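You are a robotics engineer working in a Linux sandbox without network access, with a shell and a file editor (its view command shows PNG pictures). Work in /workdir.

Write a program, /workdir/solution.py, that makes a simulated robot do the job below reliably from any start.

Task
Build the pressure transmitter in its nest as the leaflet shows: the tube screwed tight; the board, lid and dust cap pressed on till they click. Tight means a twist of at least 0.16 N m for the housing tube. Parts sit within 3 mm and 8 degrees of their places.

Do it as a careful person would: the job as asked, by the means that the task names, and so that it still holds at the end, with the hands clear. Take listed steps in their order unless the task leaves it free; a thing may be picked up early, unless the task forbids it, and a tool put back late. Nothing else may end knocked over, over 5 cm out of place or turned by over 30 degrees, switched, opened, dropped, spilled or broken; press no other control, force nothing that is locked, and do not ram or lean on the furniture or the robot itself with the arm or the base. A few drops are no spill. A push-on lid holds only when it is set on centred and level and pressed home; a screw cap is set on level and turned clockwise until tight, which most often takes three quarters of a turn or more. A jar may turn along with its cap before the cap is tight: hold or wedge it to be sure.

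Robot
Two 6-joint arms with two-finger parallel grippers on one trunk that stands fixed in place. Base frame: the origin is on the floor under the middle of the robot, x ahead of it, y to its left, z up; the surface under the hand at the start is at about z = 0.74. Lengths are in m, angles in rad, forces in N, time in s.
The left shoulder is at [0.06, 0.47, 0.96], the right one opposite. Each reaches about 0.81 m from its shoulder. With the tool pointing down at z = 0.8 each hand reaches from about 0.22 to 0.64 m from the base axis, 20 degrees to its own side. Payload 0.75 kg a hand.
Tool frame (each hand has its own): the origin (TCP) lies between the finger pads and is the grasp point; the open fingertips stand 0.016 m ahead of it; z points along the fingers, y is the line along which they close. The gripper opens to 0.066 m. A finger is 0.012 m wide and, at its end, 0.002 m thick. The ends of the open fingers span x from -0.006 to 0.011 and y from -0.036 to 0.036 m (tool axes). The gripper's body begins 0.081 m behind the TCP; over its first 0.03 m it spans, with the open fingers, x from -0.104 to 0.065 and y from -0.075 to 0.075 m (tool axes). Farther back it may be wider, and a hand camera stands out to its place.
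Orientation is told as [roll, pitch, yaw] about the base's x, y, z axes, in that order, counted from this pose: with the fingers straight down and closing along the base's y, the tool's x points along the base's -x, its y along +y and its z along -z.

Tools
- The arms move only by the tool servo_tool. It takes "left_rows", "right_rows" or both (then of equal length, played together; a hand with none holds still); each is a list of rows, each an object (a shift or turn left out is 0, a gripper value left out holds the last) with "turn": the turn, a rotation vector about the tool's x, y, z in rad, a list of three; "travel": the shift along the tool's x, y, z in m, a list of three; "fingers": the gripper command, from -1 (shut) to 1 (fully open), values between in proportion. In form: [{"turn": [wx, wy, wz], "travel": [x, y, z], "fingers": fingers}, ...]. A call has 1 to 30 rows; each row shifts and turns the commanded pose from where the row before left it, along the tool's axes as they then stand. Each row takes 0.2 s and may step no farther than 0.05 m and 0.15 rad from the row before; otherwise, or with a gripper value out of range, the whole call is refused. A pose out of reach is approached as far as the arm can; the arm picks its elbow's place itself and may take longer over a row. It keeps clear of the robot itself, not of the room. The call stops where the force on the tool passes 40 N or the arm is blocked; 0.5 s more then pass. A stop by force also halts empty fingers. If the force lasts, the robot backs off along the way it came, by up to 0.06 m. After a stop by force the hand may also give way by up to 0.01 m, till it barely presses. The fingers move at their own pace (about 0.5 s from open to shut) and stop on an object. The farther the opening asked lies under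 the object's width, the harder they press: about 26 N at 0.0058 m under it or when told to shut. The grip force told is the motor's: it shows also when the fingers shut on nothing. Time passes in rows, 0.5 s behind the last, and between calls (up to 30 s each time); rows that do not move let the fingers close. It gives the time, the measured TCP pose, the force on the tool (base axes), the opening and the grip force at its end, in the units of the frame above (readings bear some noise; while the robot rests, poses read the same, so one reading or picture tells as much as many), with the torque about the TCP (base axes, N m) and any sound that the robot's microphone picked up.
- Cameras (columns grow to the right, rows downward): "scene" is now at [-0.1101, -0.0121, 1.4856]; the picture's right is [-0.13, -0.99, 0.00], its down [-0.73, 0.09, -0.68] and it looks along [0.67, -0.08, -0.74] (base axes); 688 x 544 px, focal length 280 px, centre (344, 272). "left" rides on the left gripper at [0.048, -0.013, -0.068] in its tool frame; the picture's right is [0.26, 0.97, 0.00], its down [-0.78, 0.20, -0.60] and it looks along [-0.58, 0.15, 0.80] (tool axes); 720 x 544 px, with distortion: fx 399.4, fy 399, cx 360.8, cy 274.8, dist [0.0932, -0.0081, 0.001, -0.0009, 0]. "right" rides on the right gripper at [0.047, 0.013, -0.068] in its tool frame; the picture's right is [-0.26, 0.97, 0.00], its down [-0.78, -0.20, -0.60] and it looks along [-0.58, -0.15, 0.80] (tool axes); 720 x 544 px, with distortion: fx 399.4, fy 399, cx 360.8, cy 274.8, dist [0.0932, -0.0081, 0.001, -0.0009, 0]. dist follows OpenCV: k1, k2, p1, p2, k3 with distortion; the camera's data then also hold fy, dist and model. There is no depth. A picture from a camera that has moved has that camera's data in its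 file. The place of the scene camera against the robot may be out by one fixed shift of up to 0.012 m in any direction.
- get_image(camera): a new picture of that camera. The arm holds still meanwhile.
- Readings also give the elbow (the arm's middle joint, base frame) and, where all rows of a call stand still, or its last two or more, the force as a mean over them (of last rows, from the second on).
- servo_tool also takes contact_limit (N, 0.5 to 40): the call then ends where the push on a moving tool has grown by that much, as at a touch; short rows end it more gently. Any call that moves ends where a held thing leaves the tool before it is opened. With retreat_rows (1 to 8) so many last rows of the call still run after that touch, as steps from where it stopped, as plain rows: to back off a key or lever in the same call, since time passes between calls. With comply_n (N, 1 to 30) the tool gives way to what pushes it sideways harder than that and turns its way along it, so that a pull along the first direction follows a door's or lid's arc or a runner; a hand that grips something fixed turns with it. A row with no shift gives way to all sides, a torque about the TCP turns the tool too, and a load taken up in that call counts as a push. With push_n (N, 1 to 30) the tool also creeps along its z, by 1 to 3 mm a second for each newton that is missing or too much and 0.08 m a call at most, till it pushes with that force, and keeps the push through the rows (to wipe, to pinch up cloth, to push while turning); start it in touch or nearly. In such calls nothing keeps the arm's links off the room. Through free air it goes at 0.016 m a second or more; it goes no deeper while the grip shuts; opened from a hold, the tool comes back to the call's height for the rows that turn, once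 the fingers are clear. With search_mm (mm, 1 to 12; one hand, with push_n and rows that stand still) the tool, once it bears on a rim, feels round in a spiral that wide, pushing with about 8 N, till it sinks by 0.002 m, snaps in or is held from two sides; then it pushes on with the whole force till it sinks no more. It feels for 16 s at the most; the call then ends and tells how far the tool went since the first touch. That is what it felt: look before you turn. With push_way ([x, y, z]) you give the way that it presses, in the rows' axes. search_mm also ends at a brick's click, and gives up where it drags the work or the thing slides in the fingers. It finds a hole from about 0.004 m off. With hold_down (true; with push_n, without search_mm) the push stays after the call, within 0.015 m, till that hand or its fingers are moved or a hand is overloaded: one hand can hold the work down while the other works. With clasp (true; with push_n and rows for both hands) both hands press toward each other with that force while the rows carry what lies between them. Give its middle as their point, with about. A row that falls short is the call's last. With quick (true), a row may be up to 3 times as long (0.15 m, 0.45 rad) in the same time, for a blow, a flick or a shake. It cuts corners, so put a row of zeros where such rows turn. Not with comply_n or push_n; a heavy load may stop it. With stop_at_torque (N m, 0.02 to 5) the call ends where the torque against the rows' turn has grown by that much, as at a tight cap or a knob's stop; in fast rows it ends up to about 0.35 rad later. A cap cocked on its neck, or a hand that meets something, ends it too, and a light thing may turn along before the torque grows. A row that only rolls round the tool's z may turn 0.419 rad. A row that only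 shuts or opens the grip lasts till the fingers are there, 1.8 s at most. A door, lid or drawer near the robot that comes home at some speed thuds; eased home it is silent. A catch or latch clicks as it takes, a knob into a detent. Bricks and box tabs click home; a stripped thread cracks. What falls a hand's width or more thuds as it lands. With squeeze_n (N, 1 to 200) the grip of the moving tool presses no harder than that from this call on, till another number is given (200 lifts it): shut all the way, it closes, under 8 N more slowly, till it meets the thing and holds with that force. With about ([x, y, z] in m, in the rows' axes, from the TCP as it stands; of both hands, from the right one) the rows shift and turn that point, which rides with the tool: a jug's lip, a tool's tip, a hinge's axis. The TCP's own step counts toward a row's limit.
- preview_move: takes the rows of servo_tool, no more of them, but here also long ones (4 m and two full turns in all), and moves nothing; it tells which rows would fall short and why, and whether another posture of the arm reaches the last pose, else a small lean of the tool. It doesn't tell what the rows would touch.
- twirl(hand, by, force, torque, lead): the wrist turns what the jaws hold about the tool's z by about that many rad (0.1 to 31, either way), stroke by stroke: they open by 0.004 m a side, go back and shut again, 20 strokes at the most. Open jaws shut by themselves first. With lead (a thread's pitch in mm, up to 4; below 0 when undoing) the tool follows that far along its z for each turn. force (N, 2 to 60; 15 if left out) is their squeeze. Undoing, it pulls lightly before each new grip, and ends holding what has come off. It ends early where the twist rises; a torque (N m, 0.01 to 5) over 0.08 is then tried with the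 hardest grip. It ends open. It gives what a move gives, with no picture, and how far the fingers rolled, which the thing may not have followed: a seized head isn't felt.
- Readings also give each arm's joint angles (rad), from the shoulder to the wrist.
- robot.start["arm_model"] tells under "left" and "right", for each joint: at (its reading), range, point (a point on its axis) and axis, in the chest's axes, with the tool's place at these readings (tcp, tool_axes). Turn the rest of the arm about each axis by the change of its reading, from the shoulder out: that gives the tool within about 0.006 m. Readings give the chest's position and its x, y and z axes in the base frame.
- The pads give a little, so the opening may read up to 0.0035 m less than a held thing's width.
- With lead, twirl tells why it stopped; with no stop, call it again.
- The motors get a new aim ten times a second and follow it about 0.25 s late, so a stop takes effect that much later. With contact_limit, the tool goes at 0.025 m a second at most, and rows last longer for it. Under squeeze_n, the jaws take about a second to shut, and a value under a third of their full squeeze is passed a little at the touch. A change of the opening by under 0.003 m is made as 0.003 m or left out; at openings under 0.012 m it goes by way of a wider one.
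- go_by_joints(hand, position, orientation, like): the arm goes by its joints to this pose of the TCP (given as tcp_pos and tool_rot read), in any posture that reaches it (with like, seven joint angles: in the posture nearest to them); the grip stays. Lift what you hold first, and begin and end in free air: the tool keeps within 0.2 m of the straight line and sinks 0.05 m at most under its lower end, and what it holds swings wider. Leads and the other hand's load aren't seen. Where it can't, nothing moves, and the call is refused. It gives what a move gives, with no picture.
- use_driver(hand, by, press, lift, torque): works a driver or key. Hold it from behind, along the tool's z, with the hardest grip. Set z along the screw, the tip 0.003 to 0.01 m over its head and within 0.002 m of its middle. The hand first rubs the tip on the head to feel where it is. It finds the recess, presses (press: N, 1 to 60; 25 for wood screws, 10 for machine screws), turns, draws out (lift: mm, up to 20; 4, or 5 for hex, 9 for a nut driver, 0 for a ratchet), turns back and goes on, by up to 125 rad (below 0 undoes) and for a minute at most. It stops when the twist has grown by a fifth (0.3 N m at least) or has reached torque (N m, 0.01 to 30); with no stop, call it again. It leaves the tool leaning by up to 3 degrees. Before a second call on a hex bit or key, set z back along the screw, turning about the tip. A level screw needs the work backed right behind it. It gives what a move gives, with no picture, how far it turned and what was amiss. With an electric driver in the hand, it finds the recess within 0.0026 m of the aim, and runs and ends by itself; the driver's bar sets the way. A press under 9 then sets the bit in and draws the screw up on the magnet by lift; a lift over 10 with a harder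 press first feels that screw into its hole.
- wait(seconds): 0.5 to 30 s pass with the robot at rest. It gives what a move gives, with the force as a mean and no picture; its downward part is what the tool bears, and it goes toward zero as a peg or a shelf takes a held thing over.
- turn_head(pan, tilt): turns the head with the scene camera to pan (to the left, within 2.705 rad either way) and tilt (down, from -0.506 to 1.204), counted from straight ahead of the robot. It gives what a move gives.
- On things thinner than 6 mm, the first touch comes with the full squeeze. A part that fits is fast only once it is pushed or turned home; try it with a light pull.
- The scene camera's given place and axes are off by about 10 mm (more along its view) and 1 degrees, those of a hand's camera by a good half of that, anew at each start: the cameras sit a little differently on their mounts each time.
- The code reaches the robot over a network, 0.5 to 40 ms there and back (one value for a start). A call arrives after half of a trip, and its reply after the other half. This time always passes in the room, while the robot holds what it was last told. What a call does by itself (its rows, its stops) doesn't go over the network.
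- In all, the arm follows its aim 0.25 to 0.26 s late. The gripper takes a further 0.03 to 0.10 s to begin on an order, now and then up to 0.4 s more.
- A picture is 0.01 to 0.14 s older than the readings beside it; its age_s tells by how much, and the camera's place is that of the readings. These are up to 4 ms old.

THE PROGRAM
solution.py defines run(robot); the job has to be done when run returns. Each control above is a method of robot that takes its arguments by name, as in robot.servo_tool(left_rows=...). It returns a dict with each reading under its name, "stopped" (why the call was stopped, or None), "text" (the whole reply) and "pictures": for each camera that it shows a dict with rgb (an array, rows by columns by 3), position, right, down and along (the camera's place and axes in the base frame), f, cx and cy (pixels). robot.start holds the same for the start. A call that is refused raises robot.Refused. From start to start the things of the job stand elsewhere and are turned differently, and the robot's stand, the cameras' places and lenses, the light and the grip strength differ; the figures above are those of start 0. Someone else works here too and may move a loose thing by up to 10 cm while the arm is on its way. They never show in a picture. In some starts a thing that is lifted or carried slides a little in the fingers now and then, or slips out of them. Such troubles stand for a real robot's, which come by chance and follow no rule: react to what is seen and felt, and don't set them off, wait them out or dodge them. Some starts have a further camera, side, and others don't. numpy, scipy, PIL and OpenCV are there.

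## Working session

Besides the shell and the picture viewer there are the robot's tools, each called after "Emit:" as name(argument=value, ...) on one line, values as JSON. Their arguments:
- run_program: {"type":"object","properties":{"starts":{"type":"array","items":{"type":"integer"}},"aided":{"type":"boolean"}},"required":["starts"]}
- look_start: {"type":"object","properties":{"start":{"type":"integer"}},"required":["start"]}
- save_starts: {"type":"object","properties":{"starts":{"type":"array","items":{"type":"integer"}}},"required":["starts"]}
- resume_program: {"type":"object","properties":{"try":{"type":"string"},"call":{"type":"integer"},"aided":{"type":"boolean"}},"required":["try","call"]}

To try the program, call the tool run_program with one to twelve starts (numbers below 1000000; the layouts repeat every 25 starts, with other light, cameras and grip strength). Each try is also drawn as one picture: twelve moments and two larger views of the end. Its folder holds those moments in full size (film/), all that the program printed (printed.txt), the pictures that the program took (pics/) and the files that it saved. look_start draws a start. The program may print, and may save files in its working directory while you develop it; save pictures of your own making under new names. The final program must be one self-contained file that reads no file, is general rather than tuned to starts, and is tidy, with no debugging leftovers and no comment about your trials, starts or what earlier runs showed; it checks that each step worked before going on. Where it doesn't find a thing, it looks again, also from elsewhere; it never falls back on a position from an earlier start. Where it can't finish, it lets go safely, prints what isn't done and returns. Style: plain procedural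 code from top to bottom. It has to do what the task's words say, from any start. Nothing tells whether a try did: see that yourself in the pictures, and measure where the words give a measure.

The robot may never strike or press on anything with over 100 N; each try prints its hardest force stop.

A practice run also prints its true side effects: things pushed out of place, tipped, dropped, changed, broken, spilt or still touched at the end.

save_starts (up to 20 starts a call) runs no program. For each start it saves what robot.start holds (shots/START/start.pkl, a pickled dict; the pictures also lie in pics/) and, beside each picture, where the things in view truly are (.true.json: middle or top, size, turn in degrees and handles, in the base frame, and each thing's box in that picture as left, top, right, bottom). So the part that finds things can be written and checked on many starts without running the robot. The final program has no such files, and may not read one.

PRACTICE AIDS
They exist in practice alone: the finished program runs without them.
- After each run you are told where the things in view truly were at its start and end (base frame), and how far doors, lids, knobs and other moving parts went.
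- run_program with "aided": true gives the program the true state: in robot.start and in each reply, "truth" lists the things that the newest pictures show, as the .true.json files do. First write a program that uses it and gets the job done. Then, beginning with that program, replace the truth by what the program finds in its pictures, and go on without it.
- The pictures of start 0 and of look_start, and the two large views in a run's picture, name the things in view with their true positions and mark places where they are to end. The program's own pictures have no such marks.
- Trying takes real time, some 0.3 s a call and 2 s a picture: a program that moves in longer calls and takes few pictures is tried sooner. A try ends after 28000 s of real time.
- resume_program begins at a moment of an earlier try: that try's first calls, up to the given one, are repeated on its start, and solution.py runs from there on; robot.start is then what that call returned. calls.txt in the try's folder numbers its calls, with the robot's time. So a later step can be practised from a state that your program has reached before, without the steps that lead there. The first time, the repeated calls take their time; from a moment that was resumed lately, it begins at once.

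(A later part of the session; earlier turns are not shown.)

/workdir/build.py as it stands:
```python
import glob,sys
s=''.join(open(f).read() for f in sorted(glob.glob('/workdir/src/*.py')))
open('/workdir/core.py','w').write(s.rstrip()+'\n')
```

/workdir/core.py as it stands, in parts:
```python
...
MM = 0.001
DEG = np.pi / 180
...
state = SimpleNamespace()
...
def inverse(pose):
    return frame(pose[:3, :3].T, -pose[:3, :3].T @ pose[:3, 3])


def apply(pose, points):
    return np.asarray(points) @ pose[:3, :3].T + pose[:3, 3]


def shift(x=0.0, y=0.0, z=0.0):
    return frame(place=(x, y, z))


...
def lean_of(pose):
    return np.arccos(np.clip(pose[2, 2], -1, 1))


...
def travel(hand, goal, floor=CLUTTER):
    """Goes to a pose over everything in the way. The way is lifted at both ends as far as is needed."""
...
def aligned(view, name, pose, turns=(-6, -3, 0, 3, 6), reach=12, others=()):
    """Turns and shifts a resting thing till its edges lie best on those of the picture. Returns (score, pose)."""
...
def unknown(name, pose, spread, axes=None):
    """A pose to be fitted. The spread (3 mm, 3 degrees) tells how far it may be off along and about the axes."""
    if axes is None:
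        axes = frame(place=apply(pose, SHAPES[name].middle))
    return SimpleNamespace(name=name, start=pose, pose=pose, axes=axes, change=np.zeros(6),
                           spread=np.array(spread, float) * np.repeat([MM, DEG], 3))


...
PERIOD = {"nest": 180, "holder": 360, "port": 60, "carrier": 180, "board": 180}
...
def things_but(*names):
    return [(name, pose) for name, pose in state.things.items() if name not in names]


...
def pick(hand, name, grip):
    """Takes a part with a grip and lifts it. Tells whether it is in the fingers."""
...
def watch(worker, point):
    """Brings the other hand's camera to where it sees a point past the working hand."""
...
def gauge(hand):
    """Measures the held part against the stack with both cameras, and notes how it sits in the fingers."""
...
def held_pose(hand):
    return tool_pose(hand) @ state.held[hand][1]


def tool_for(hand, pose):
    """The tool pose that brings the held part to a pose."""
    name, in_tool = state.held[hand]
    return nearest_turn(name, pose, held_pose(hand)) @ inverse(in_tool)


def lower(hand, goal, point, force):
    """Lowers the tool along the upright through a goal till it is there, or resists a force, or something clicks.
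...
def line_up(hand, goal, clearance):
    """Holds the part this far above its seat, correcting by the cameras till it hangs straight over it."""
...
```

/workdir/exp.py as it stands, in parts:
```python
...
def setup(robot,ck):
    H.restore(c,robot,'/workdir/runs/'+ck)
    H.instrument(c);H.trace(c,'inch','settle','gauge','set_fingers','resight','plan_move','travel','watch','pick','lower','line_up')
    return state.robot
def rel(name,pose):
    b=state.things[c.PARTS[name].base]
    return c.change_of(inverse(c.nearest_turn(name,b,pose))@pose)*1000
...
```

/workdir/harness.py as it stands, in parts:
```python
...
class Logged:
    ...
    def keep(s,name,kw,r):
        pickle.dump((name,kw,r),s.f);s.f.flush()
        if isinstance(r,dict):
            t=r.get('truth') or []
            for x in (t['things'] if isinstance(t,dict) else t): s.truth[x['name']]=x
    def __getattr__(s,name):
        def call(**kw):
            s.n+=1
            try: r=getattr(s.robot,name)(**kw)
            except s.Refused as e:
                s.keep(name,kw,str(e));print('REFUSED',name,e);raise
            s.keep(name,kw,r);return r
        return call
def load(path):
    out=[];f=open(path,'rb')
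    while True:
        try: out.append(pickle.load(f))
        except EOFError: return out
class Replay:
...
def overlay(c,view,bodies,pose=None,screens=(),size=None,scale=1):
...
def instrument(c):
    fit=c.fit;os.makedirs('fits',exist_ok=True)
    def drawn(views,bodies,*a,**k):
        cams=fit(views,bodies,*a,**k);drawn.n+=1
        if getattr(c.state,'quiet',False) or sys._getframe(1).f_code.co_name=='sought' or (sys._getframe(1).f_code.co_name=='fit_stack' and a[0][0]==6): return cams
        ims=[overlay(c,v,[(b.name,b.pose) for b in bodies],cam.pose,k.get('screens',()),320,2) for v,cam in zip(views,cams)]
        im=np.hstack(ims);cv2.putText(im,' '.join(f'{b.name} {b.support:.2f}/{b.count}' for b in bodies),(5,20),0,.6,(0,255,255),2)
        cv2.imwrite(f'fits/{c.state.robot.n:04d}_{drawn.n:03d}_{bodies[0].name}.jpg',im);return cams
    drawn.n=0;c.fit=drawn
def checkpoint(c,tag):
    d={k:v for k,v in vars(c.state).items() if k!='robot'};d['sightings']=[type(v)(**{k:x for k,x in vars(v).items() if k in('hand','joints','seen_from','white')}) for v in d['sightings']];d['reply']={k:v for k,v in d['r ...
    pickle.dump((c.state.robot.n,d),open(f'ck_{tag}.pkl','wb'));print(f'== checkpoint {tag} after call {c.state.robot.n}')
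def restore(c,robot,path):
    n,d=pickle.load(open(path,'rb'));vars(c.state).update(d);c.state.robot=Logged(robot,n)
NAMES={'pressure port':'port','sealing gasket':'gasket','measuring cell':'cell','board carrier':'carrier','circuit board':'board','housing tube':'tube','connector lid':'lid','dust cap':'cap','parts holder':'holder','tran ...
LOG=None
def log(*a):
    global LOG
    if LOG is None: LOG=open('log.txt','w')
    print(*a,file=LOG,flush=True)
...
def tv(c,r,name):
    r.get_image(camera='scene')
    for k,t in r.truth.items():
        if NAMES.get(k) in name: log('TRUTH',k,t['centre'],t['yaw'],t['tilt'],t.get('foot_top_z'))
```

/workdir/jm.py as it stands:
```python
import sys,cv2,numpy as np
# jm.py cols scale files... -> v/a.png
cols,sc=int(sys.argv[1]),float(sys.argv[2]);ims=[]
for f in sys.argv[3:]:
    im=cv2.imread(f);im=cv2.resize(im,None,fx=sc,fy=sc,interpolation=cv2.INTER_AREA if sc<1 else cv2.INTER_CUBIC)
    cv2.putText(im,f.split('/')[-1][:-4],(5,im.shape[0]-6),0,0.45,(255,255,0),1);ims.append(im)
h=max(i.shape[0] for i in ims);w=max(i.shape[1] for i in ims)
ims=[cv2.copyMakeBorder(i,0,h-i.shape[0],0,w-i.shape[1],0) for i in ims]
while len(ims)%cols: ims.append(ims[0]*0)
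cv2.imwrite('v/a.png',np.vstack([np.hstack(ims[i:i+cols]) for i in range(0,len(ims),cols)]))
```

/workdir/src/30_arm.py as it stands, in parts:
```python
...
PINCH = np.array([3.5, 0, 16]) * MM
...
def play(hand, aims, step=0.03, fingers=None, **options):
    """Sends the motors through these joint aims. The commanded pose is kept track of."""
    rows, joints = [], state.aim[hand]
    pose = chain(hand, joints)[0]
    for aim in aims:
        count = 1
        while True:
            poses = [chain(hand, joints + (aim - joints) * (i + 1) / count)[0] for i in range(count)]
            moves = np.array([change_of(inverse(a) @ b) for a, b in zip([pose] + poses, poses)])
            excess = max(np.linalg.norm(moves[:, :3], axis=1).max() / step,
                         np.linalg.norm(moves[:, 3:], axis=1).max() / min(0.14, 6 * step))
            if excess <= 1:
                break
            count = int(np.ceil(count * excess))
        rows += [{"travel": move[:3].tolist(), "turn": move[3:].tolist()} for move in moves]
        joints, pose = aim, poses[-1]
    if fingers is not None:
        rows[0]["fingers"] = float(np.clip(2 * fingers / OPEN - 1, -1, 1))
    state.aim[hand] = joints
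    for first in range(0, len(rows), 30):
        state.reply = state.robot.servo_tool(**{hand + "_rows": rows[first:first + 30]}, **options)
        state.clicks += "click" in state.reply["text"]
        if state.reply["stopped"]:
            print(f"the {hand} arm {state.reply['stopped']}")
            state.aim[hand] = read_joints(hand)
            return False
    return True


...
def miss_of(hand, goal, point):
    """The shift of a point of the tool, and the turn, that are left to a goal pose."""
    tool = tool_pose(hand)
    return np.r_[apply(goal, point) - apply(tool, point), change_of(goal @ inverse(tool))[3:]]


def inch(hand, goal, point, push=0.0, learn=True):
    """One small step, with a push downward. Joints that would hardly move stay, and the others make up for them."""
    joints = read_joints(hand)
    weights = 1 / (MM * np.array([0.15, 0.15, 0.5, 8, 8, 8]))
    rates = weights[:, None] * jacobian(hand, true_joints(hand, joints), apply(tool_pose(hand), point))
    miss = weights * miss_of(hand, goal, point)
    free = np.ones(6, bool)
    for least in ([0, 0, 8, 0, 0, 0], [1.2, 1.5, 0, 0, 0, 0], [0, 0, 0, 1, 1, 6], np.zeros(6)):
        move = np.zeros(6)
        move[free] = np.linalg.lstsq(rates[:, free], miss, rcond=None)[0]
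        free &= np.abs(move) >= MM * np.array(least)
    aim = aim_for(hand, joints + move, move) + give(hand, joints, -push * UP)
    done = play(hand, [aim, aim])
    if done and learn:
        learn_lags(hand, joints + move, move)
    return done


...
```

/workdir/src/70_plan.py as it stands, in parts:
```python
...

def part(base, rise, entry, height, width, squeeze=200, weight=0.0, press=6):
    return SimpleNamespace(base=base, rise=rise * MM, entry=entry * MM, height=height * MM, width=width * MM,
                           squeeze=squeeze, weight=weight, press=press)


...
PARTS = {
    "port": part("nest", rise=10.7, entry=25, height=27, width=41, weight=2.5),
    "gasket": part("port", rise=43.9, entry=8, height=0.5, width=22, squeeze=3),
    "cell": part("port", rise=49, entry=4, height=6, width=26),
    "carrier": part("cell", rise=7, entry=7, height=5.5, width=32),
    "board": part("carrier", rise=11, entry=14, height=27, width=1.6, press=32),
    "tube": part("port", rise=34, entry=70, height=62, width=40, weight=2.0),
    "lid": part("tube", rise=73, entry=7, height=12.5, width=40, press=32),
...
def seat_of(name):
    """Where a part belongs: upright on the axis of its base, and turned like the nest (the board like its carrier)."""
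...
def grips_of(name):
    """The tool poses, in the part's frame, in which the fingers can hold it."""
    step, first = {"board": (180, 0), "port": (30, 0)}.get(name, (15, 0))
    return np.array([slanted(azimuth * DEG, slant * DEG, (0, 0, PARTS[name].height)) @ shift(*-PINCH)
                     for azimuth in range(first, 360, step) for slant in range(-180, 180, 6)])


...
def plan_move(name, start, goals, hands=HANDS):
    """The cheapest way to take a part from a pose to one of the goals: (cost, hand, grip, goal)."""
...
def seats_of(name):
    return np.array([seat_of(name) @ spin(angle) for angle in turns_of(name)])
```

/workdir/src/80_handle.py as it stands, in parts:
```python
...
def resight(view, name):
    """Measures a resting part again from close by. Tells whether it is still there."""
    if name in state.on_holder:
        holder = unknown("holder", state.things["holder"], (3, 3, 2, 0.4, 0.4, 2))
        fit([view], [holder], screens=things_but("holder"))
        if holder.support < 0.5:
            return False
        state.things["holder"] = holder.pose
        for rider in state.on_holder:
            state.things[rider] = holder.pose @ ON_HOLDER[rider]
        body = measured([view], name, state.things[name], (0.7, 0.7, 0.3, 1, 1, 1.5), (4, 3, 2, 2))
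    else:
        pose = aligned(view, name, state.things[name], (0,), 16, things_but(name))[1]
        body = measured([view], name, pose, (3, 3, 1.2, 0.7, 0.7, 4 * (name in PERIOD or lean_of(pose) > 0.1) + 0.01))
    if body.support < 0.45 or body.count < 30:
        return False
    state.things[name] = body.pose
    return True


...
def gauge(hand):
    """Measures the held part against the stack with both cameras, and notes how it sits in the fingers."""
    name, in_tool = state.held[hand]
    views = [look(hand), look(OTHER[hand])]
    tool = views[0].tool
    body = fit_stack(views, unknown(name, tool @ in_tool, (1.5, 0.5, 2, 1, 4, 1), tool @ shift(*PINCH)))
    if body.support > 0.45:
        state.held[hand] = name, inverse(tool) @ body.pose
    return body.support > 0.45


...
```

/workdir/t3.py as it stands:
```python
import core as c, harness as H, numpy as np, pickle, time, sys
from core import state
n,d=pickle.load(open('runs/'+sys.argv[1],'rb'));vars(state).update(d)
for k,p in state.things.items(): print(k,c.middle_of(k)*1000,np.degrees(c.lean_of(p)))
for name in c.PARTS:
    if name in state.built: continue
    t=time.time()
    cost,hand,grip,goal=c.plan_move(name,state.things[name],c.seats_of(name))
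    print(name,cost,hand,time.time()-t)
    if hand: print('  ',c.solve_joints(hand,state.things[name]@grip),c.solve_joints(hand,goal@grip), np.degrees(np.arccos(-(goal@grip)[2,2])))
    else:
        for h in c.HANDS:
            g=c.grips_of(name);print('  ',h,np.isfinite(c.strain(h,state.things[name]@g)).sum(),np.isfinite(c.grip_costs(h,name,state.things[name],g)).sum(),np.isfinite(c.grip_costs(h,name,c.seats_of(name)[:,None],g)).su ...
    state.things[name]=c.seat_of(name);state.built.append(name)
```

```bash
cd /workdir; cat > txt.py <<'EOF'
import harness as H,sys,re
L=H.load(f'runs/{sys.argv[1]}/replies.pkl');off=int(sys.argv[2])
for i,(n,k,r) in enumerate(L):
    if isinstance(r,dict) and int(sys.argv[3])<=i+off<=int(sys.argv[4]):
        t=r['text'];t=[l for l in t.split('\n') if not re.match(r'^(left|right)_|^chest|^head|^clock',l)]
        print(i+off,n,' | '.join(t)[:400])
EOF
python3 txt.py 022_start1 268 308 323;  python3 jm.py 1 0.8 runs/022_start1/fits/{0303,0329}*
```

```text
308 servo_tool left joints allow a turn about the tool's z of: [2.094, -3.84]
309 servo_tool left joints allow a turn about the tool's z of: [2.094, -3.84]
310 servo_tool left joints allow a turn about the tool's z of: [2.094, -3.84]
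311 servo_tool left joints allow a turn about the tool's z of: [2.094, -3.84]
312 servo_tool left joints allow a turn about the tool's z of: [2.094, -3.84] | heard: snap
313 servo_tool left joints allow a turn about the tool's z of: [2.094, -3.84]
314 servo_tool left joints allow a turn about the tool's z of: [2.094, -3.84]
315 servo_tool left joints allow a turn about the tool's z of: [2.094, -3.84]
316 servo_tool left joints allow a turn about the tool's z of: [2.094, -3.84]
317 servo_tool left joints allow a turn about the tool's z of: [2.094, -3.84]
318 servo_tool left joints allow a turn about the tool's z of: [2.094, -3.84]
319 servo_tool left joints allow a turn about the tool's z of: [2.094, -3.84]
320 servo_tool left joints allow a turn about the tool's z of: [2.094, -3.84]
321 servo_tool left joints allow a turn about the tool's z of: [2.094, -3.84]
322 servo_tool left joints allow a turn about the tool's z of: [2.094, -3.84] | stops so far: 1, the hardest at 40 N | stopped in row 2 (left hand): the force on the tool passed its limit at 40 N (the readings are from after the stop); the commanded pose is now the measured one
323 get_image taken
```

View /workdir/v/a.png

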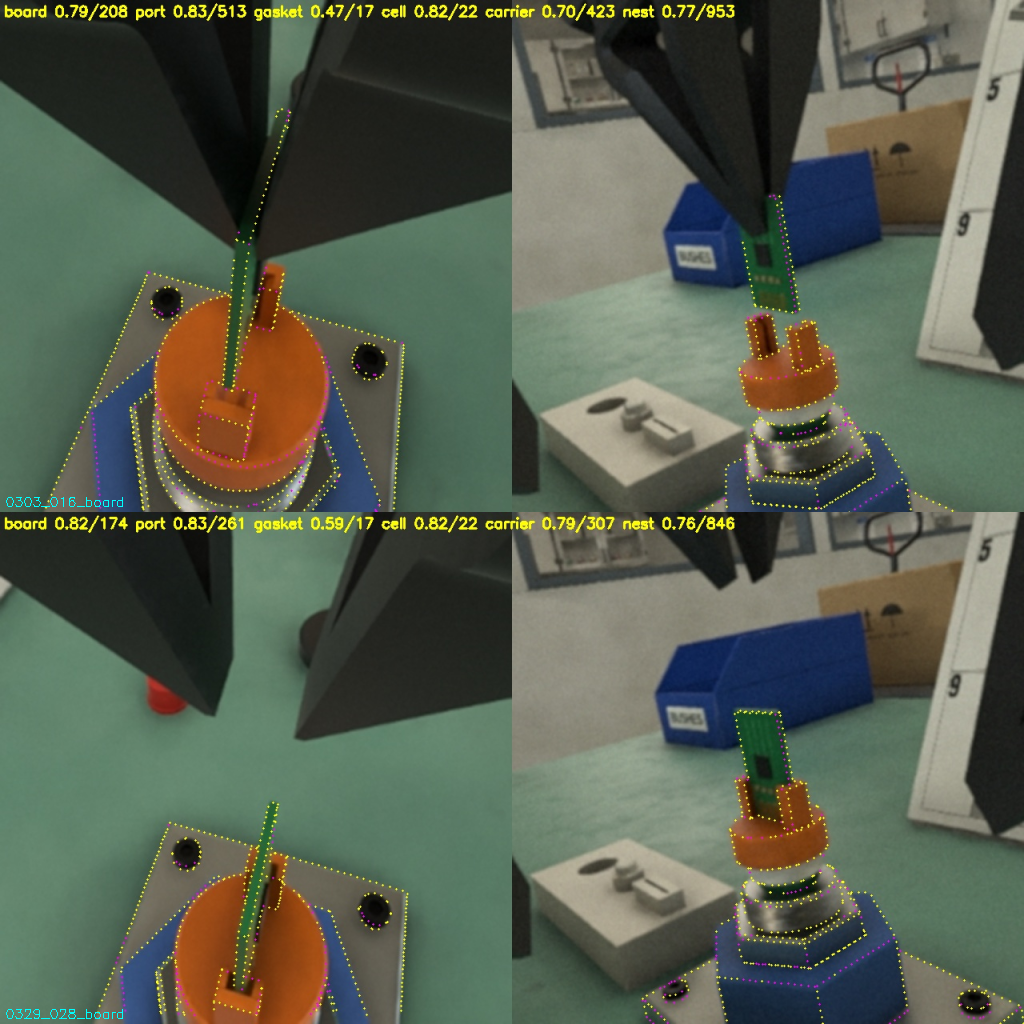

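```bash
cd /workdir; python3 - <<'EOF'
s=open('src/30_arm.py').read()
s=s.replace('''state.clicks += "click" in state.reply["text"]''','''state.clicks += any(sound in state.reply["text"].partition("heard:")[2] for sound in ("snap", "click"))''')
open('src/30_arm.py','w').write(s)
s=open('harness.py').read()
s=s.replace("s.keep(name,kw,r);return r\n        return call\ndef load","s.keep(name,kw,r)\n            if isinstance(r,dict) and 'heard:' in r.get('text',''): log(s.n,'HEARD',r['text'].partition('heard:')[2].split('\\n')[0])\n            return r\n        return call\ndef load")
open('harness.py','w').write(s)
EOF
sed -i 's/rise=34, entry=70, height=62/rise=34, entry=71, height=46/' src/70_plan.py; python3 build.py; python3 t3.py 022_start1/ck_board.pkl | tail -6; cat > solution.py <<'EOF'
import sys; sys.path.insert(0,'/workdir')
from exp import *
def run(robot):
    r=setup(robot,'022_start1/ck_board.pkl')
    name='tube';P=c.PARTS[name]
    cost,hand,grip,goal=c.plan_move(name,state.things[name],c.seats_of(name))
    if not c.pick(hand,name,grip): H.log('pick failed');return
    H.tv(c,r,[name])
    c.travel(hand,shift(z=P.entry+0.012)@goal@inverse(state.held[hand][1])); c.watch(hand,goal[:3,3]+[0,0,0.06])
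    H.tv(c,r,[name])
    c.line_up(hand,c.seat_of,P.entry+0.003)
    H.checkpoint(c,'over')
    c.lower(hand,c.tool_for(hand,c.seat_of(name)),state.held[hand][1][:3,3],P.press)
    c.gauge(hand); H.log('rel to base',rel(name,c.held_pose(hand)));H.tv(c,r,[name,P.base])
    H.checkpoint(c,'on')
EOF
```

```text
tube 8.66524829755299 right 0.14585161209106445
   [0.13 0.76 1.72 0.9  1.17 0.69] [ 0.9   0.64  1.54 -0.29  0.24  0.36] 42.0
lid 0.5538893753438665 right 0.2646212577819824
   [ 0.66  0.67  1.61  0.05  0.67 -0.16] [ 0.88  0.92  0.7  -0.02  1.32  0.09] 11.999999999999988
cap 0.7586233141175366 right 0.10744333267211914
   [ 0.65  0.9   1.15  0.03  0.88 -0.14] [ 0.88  0.91  0.66 -0.02  1.36  0.09] 11.999999999999988
```

Emit:
resume_program(try="022_start1", call=332, aided=true)

```text
start 1: the program ran to its end; ended at 428 s after 3 calls; force stops 1, the hardest at 54 N; side effects: none; picture: runs/023_start1/film.png
truly, at the start (base frame, m): pressure port middle [0.543, 0.083, 0.766], turned -62.0 degrees; sealing gasket middle [0.438, 0.134, 0.772], turned -91.0 degrees; measuring cell middle [0.451, 0.256, 0.747], turned -76.0 degrees; board carrier middle [0.513, -0.044, 0.752], turned 55.0 degrees; circuit board middle [0.438, 0.099, 0.781], turned -91.0 degrees; housing tube middle [0.414, -0.259, 0.761], turned -66.0 degrees; connector lid middle [0.445, -0.16, 0.754], turned 113.0 degrees; dust cap middle [0.515, -0.115, 0.748], turned 138.0 degrees; parts holder middle [0.438, 0.144, 0.757], turned -91.0 degrees
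truly, at the end (base frame, m): pressure port middle [0.45, 0.0, 0.777], turned -90.0 degrees; board carrier middle [0.45, 0.001, 0.819], turned 93.0 degrees; circuit board middle [0.45, 0.001, 0.837], turned -87.0 degrees; housing tube middle [0.414, -0.259, 0.761], turned -66.0 degrees; connector lid middle [0.445, -0.16, 0.754], turned 113.0 degrees; dust cap middle [0.515, -0.115, 0.748], turned 138.0 degrees; transmitter leaflet middle [0.712, -0.105, 0.873], turned -88.0 degrees; parts holder middle [0.439, 0.143, 0.757], turned -90.0 degrees; sensor cover middle [0.8, -0.49, 0.764], turned -93.0 degrees
```

```bash
cd /workdir; cat runs/023_start1/log.txt | cut -c1-130; ls runs/023_start1/fits
```

```text
332 plan_move   tube 8.67 right q [0.13 0.76 1.72 0.9  1.17 0.69] [ 0.9   0.64  1.54 -0.29  0.24  0.36]
333 set_fingers right True 0.0660 -> 0.0659 0.0N
334 travel right True 
335 resight  False tube [ 420.49 -257.97  758.83]
335 pick right False 
pick failed
0335_001_tube.jpg
```

```bash
cd /workdir; python3 jm.py 2 1 runs/023_start1/fits/* runs/011_start1/fits/*tube*; ls runs/011_start1/fits/*tube*; cat dims.py | head -60
```

```text
runs/011_start1/fits/0059_022_tube.jpg
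runs/011_start1/fits/0059_023_tube.jpg
runs/011_start1/fits/0059_024_tube.jpg
runs/011_start1/fits/0059_025_tube.jpg
runs/011_start1/fits/0059_026_tube.jpg
runs/011_start1/fits/0059_027_tube.jpg
"""Coordinate search over a shape's dimensions: maximises how well edges agree over many views."""
import core as c, numpy as np
def score(name,sets):
    tot=[];out=[]
    for views,pose,spread,screens in sets:
        b=c.unknown(name,pose,spread);cams=c.fit(views,[b],(2,2),screens);out.append(b.pose)
        for v,cam in zip(views,cams):
            w=type(v)(**vars(v));w.pose=cam.pose
            p,ws=c.outline(w,name,b.pose,screens,1.5)
            if len(p)<10: continue
            o,k=c.snap(w,*c.edge_pixels(w,p,ws),2);tot.append(np.mean(k*np.exp(-o**2/2/.45**2)))
    return np.mean(tot),out
def search(name,make,p,sets,steps=(.4,.2,.1)):
    def f(p):
        c.SHAPES[name]=make(**p);return score(name,sets)
    best,poses=f(p);print('start',best)
    for st in steps:
        sets[:]=[(s[0],q,*s[2:]) for s,q in zip(sets,poses)];best,poses=f(p)
        for k in p:
            for d in(st,-st):
                moved=False
                while True:
                    q=dict(p);q[k]+=d
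                    try: s,ps=f(q)
                    except Exception: break
                    if s>best+1e-4: best,p,poses,moved=s,q,ps,True
                    else: break
                if moved: break
        print(round(best,3),{k:round(v,2) for k,v in p.items()},flush=True)
    f(p);return p,poses
```

View /workdir/v/a.png

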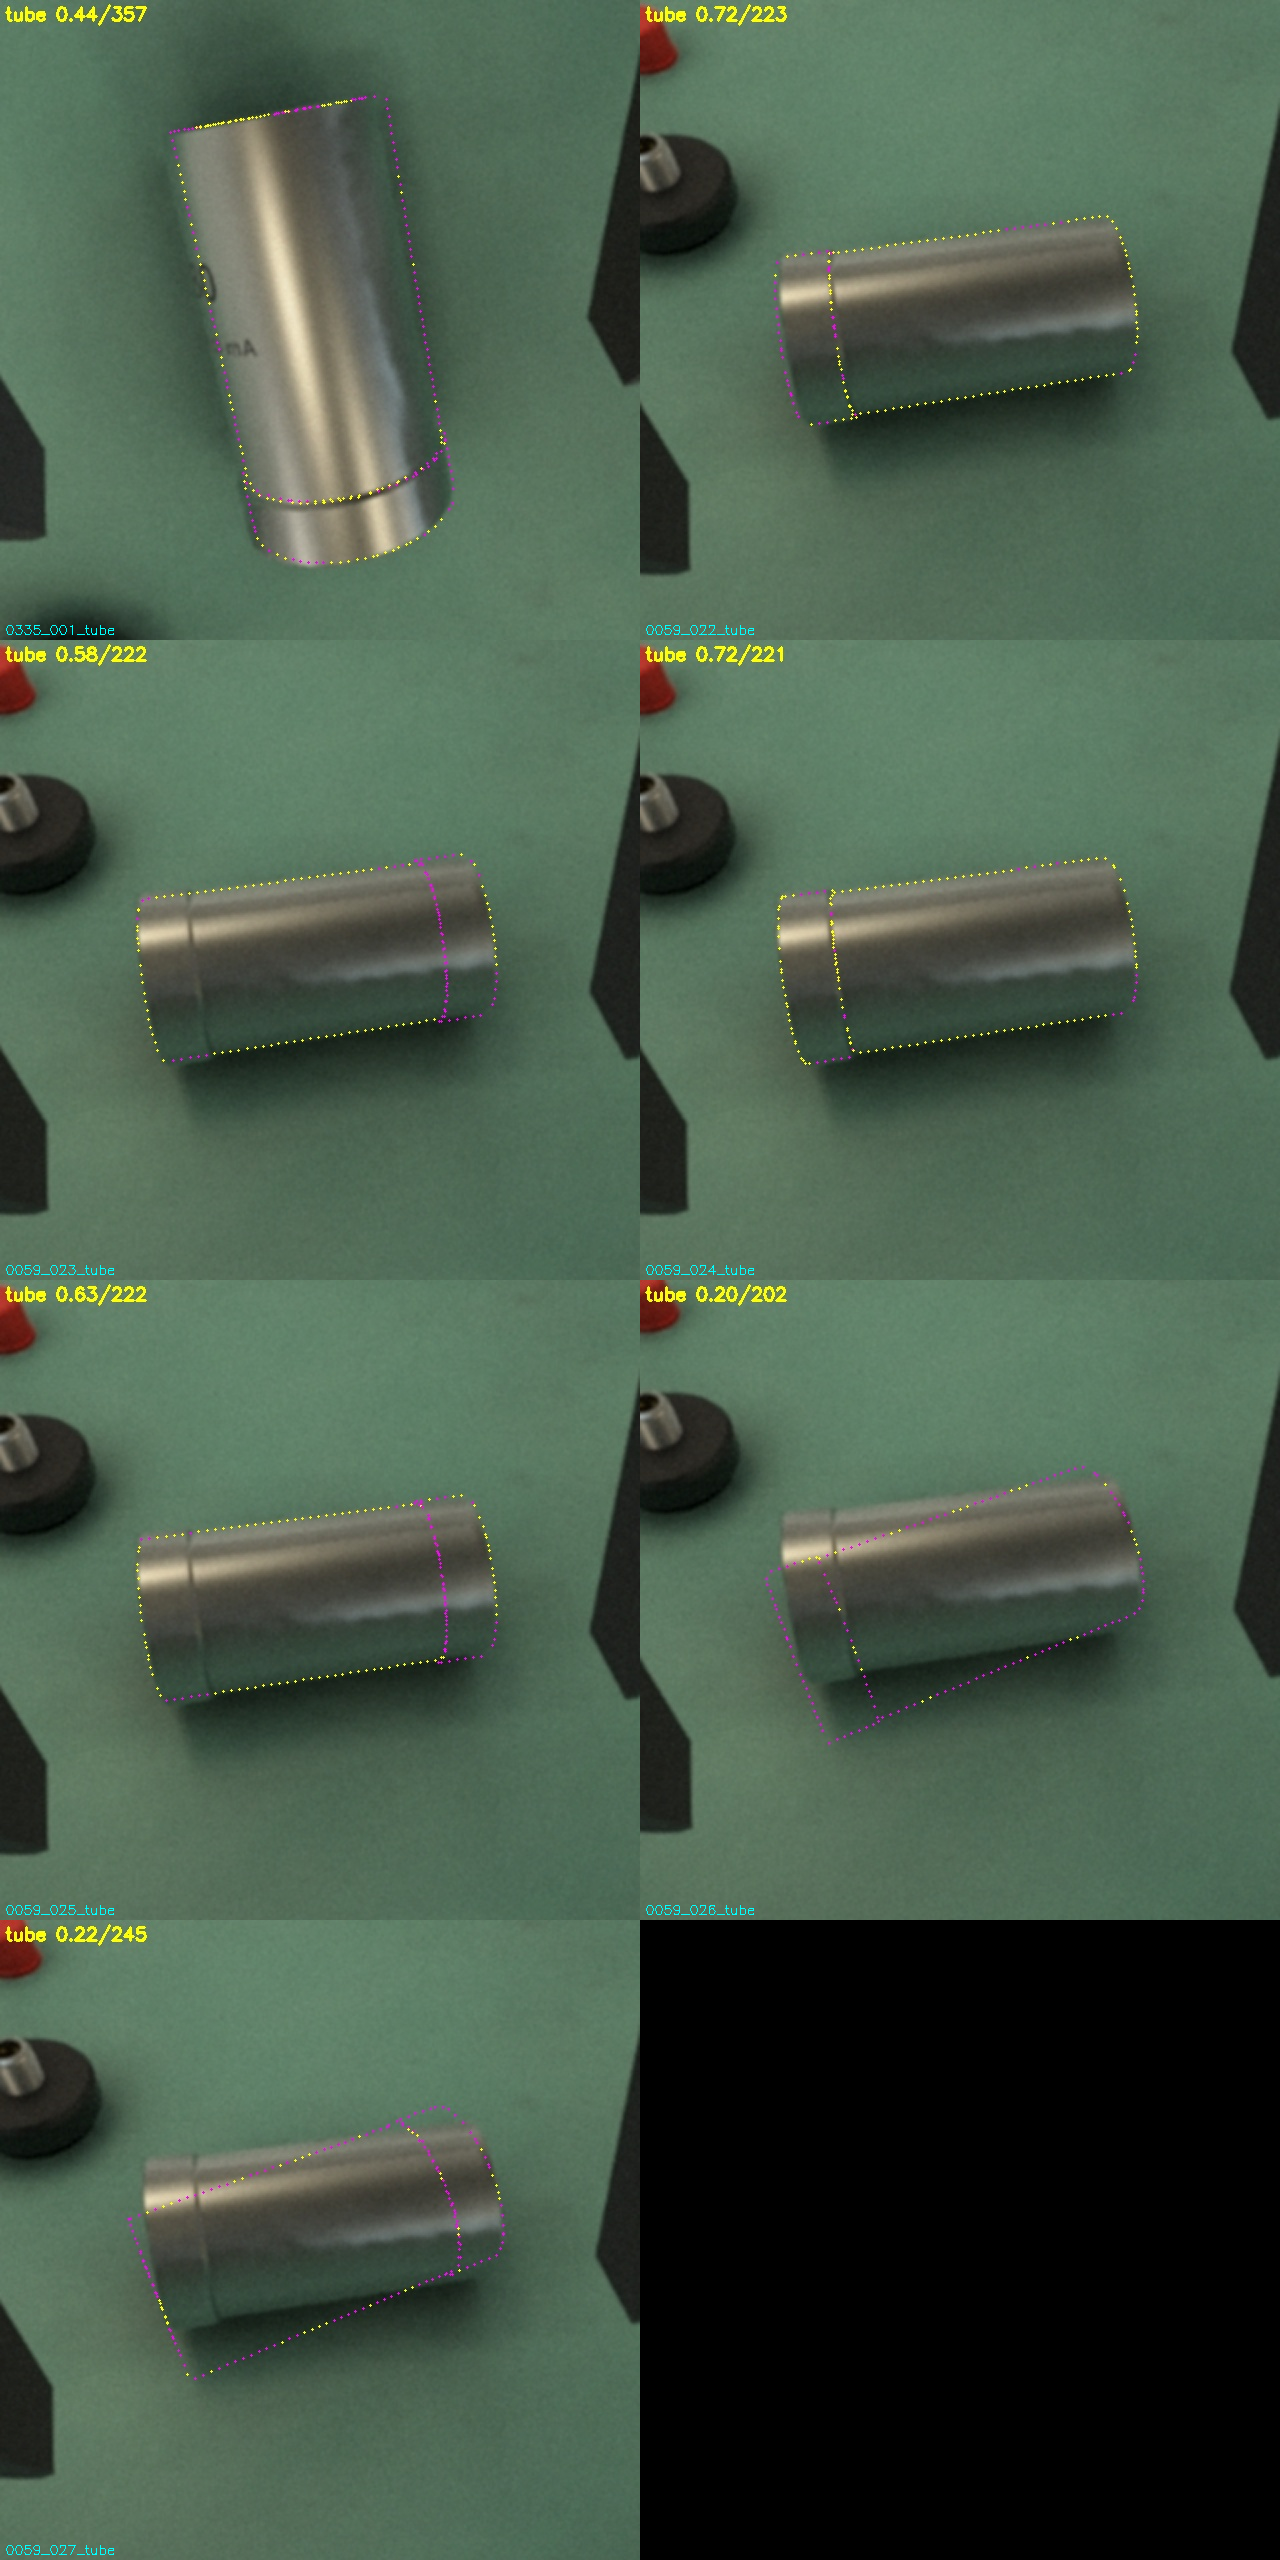

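```bash
cd /workdir; python3 - <<'EOF'
s=open('src/80_handle.py').read()
a=s.index("        pose = aligned(view, name");b=s.index("    if body.support < 0.45 or body.count < 30")
s=s[:a]+'''        pose = aligned(view, name, state.things[name], (0,), 16, things_but(name))[1]
        turns = name in PERIOD or lean_of(pose) > 0.1
        body = sought([view], unknown(name, pose, (2, 2, 1.2, 0.5, 0.5, 3 * turns + 0.01)), things_but(name))
'''+s[b:]
s=s.replace("body.support < 0.45 or body.count < 30","body.support < 0.35 or body.count < 30")
open('src/80_handle.py','w').write(s)
s=open('harness.py').read()
s=s.replace("    drawn.n=0;c.fit=drawn","""    drawn.n=0;c.fit=drawn
    sought=c.sought
    def shown(views,body,screens):
        b=sought(views,body,screens);drawn.n+=1
        if sys._getframe(1).f_code.co_name!='fit_stack':
            im=np.hstack([overlay(c,v,[(b.name,b.pose)],None,screens,320,2) for v in views]);cv2.putText(im,f'{b.name} {b.support:.2f}/{b.count}',(5,20),0,.6,(0,255,255),2)
            cv2.imwrite(f'fits/{c.state.robot.n:04d}_{drawn.n:03d}_{b.name}.jpg',im)
        return b
    c.sought=shown""")
open('harness.py','w').write(s)
EOF
python3 build.py
```

```text
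(no output)
```

Emit:
resume_program(try="022_start1", call=332, aided=true)

```text
start 1: the program ran to its end; ended at 551 s after 63 calls; force stops 1, the hardest at 48 N; side effects: none; picture: runs/024_start1/film.png
truly, at the start (base frame, m): pressure port middle [0.543, 0.083, 0.766], turned -62.0 degrees; sealing gasket middle [0.438, 0.134, 0.772], turned -91.0 degrees; measuring cell middle [0.451, 0.256, 0.747], turned -76.0 degrees; board carrier middle [0.513, -0.044, 0.752], turned 55.0 degrees; circuit board middle [0.438, 0.099, 0.781], turned -91.0 degrees; housing tube middle [0.414, -0.259, 0.761], turned -66.0 degrees; connector lid middle [0.445, -0.16, 0.754], turned 113.0 degrees; dust cap middle [0.515, -0.115, 0.748], turned 138.0 degrees; parts holder middle [0.438, 0.144, 0.757], turned -91.0 degrees
truly, at the end (base frame, m): pressure port middle [0.45, 0.0, 0.777], turned -90.0 degrees; sealing gasket middle [0.45, 0.0, 0.797], turned -90.0 degrees; measuring cell middle [0.45, 0.001, 0.806], turned -90.0 degrees; board carrier middle [0.45, 0.001, 0.819], turned 93.0 degrees; circuit board middle [0.45, 0.001, 0.837], turned -87.0 degrees; housing tube middle [0.368, -0.301, 0.761], turned -158.0 degrees; connector lid middle [0.445, -0.16, 0.754], turned 113.0 degrees; parts holder middle [0.439, 0.143, 0.757], turned -90.0 degrees; transmitter leaflet middle [0.712, -0.105, 0.873], turned -88.0 degrees
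the right arm stopped in row 4 (right hand): the held thing left the tool; the commanded pose is now the measured one
== checkpoint over after call 391
the right arm stopped in row 13 (right hand): the force on the tool passed its limit at 48 N (the readings are from after the stop); the commanded pose is now the measured one
== checkpoint on after call 395
```

```bash
cd /workdir; cat runs/024_start1/log.txt | cut -c1-130; ls runs/024_start1/fits
```

```text
332 plan_move   tube 8.67 right q [0.13 0.76 1.72 0.9  1.17 0.69] [ 0.9   0.64  1.54 -0.29  0.24  0.36]
333 set_fingers right True 0.0660 -> 0.0659 0.0N
334 travel right True 
335 resight  True tube [ 419.66 -258.36  758.08]
336 set_fingers right True 0.0659 -> 0.0659 0.1N
338 resight  True tube [ 419.55 -258.35  758.25]
339 set_fingers right True 0.0510 -> 0.0509 0.1N
340 inch right True [ 1.3  1.5  1.9  0.8 -0.9 -3. ] z789.8 push 0 F[9.7, 1.2, -6.5] w50.9 clicks 0
341 inch right True [ 1.4  0.   0.9  0.8  2.  -5.9] z790.8 push 0 F[0.2, -0.8, -4.1] w50.9 clicks 0
342 inch right True [-1.9  0.6 -0.2 -2.1 13.4  3.3] z791.9 push 0 F[7.8, 0.7, -6.5] w50.9 clicks 0
343 inch right True [-0.6 -0.  -0.8  0.3  3.4  5.2] z792.5 push 0 F[-0.3, 0.6, 2.5] w50.9 clicks 0
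343 settle right True [-0.64 -0.   -0.79  0.27  3.43  5.19]
345 inch right True [ 0.3 -0.1  0.6  0.3 -5.1 -1.4] z757.5 push 0 F[-5.4, -1.3, 2.5] w50.9 clicks 0
345 settle right True [ 0.34 -0.12  0.61  0.27 -5.11 -1.38]
346 set_fingers right True 0.0000 -> 0.0395 33.4N
347 pick right True 
TRUTH housing tube [0.414, -0.258, 0.781] -61.0 91 [0.759, 0.803]
349 travel right False 
350 set_fingers left True 0.0660 -> 0.0655 0.1N
351 travel left True 
351 watch right True 
TRUTH housing tube [0.368, -0.301, 0.761] -158.0 91 [0.734, 0.788]
353 inch right True [  180.4   -29.1  -485.1 -2033.5   430.4  -312.8] z1343.0 push 0 F[0.8, 1.3, -3.7] w0.0 clicks 0
354 inch right True [ 269.7  247.8 -267.1 -576.2 -559.8 -112.5] z1125.1 push 0 F[-4.4, -4.5, -6.2] w0.0 clicks 0
355 inch right True [  55.3   -0.2  -66.3 -236.7  145.7 -323.3] z924.2 push 0 F[-0.5, -1.5, 2.3] w0.0 clicks 0
367 inch right True [  185.4   306.4  -508.7 -1793.4  -269.9 -1213.7] z1366.6 push 0 F[9.0, -1.8, 8.7] w0.0 clicks 0
381 inch right True [  421.5    59.6  -256.9  -692.9 -1299.7 -1836.4] z1114.8 push 0 F[-3.8, -14.1, -8.3] w0.0 clicks 0
382 inch right True [  357.3   -59.5  -223.8 -1063.8 -1070.2 -1149.8] z1081.7 push 0 F[-4.0, -10.6, -2.9] w0.0 clicks 0
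383 inch right True [  357.9   -60.3  -224.7 -1066.8 -1074.2 -1147.4] z1082.6 push 0 F[-2.2, -5.1, -1.1] w0.0 clicks 0
384 inch right True [  409.     44.9   -97.7  -830.8  -884.3 -1872. ] z955.7 push 0 F[3.8, 11.4, 1.0] w0.0 clicks 0
385 inch right True [  339.   -201.4  -357.8 -1889.1  -796.8  -297.7] z1215.7 push 0 F[-5.9, -12.1, -5.0] w0.0 clicks 0
386 inch right True [ 186.8  -97.3  -83.1 -808.3 -580.6  828.2] z941.1 push 0 F[12.6, 17.6, 2.6] w0.0 clicks 0
389 inch right True [ 189.   -86.6  -18.9 -785.  -595.7  764.1] z876.8 push 0 F[10.3, 13.1, 1.0] w0.0 clicks 0
391 inch right True [ 215.8  -86.1  -80.3 -790.4 -701.9  432.6] z938.2 push 0 F[-2.2, -3.1, 0.3] w0.0 clicks 0
391 settle right True [ 215.8   -86.07  -80.31 -790.42 -701.95  432.62]
391 line_up right False 
392 inch right False [ 231.8  -10.8  214.1 -972.6 -497.9  114. ] z722.4 push 0 F[-3.6, -3.3, 0.8] w0.0 clicks 0
392 lower right 0.15430637786957246 
394 gauge right False rel [  41.69 -228.22  -61.46 -660.49  869.53  -23.97] intool [ 3.71 -0.   15.24] axis [-665.46   -1.7  -746.
rel to base [  16.54 -230.93  -28.57 -605.62  899.65 -124.09]
TRUTH pressure port [0.45, 0.0, 0.777] -90.0 0 [0.751, 0.803]
TRUTH housing tube [0.368, -0.301, 0.761] -158.0 91 [0.734, 0.788]
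0335_005_tube.jpg
0338_010_tube.jpg
0394_017_tube.jpg
```

```bash
cd /workdir; python3 - <<'EOF'
s=open('src/70_plan.py').read()
s=s.replace("weight=0.0, press=6):","weight=0.0, press=6, deep=0):").replace("press=press)","press=press, deep=deep * MM)").replace("weight=2.0)","weight=2.0, deep=12)")
s=s.replace("@ shift(*-PINCH)\n","@ shift(*-PINCH) @ shift(z=PARTS[name].deep)\n")
open('src/70_plan.py','w').write(s)
s=open('src/30_arm.py').read()
s=s.replace("    miss = weights * miss_of(hand, goal, point)\n","    miss = weights * np.clip(miss_of(hand, goal, point), *np.outer([-1, 1], np.repeat([8 * MM, 5 * DEG], 3)))\n")
open('src/30_arm.py','w').write(s)
s=open('src/80_handle.py').read()
s=s.replace("(1.5, 0.5, 2, 1, 4, 1), tool @ shift(*PINCH)))","(1.5, 0.5, 2, 1, 4, 1),\n                                    tool @ shift(*apply(in_tool, [0, 0, PARTS[name].height]))))")
open('src/80_handle.py','w').write(s)
s=open('solution.py').read()
s=s.replace("    c.travel(hand,shift","    assert c.travel(hand,shift").replace("    c.line_up(","    assert c.line_up(")
open('solution.py','w').write(s)
s=open('exp.py').read()
s=s.replace("    c.travel(hand,shift","    assert c.travel(hand,shift").replace("    c.line_up(","    assert c.line_up(")
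open('exp.py','w').write(s)
EOF
python3 build.py;python3 t3.py 022_start1/ck_board.pkl | tail -6
```

```text
tube 10.123120016579293 right 0.08623671531677246
   [0.18 0.73 1.75 0.85 1.06 0.75] [ 0.65  0.91  1.1   0.96  1.01 -1.68] 48.00000000000001
lid 0.5538893753438665 right 0.18361568450927734
   [ 0.66  0.67  1.61  0.05  0.67 -0.16] [ 0.88  0.92  0.7  -0.02  1.32  0.09] 11.999999999999988
cap 0.7586233141175366 right 0.1080777645111084
   [ 0.65  0.9   1.15  0.03  0.88 -0.14] [ 0.88  0.91  0.66 -0.02  1.36  0.09] 11.999999999999988
```

Emit:
resume_program(try="022_start1", call=332, aided=true)

```text
start 1: the program ran to its end; ended at 510 s after 86 calls; force stops 0; side effects: tx tube is still touched; picture: runs/025_start1/film.png
truly, at the start (base frame, m): pressure port middle [0.543, 0.083, 0.766], turned -62.0 degrees; sealing gasket middle [0.438, 0.134, 0.772], turned -91.0 degrees; measuring cell middle [0.451, 0.256, 0.747], turned -76.0 degrees; board carrier middle [0.513, -0.044, 0.752], turned 55.0 degrees; circuit board middle [0.438, 0.099, 0.781], turned -91.0 degrees; housing tube middle [0.414, -0.259, 0.761], turned -66.0 degrees; connector lid middle [0.445, -0.16, 0.754], turned 113.0 degrees; dust cap middle [0.515, -0.115, 0.748], turned 138.0 degrees; parts holder middle [0.438, 0.144, 0.757], turned -91.0 degrees
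truly, at the end (base frame, m): pressure port middle [0.45, 0.0, 0.777], turned -90.0 degrees; housing tube middle [0.45, 0.0, 0.83], turned -73.0 degrees; connector lid middle [0.445, -0.16, 0.754], turned 113.0 degrees; dust cap middle [0.515, -0.115, 0.748], turned 138.0 degrees; parts holder middle [0.439, 0.143, 0.757], turned -90.0 degrees; transmitter leaflet middle [0.712, -0.105, 0.873], turned -88.0 degrees
== checkpoint over after call 370
== checkpoint on after call 418
```

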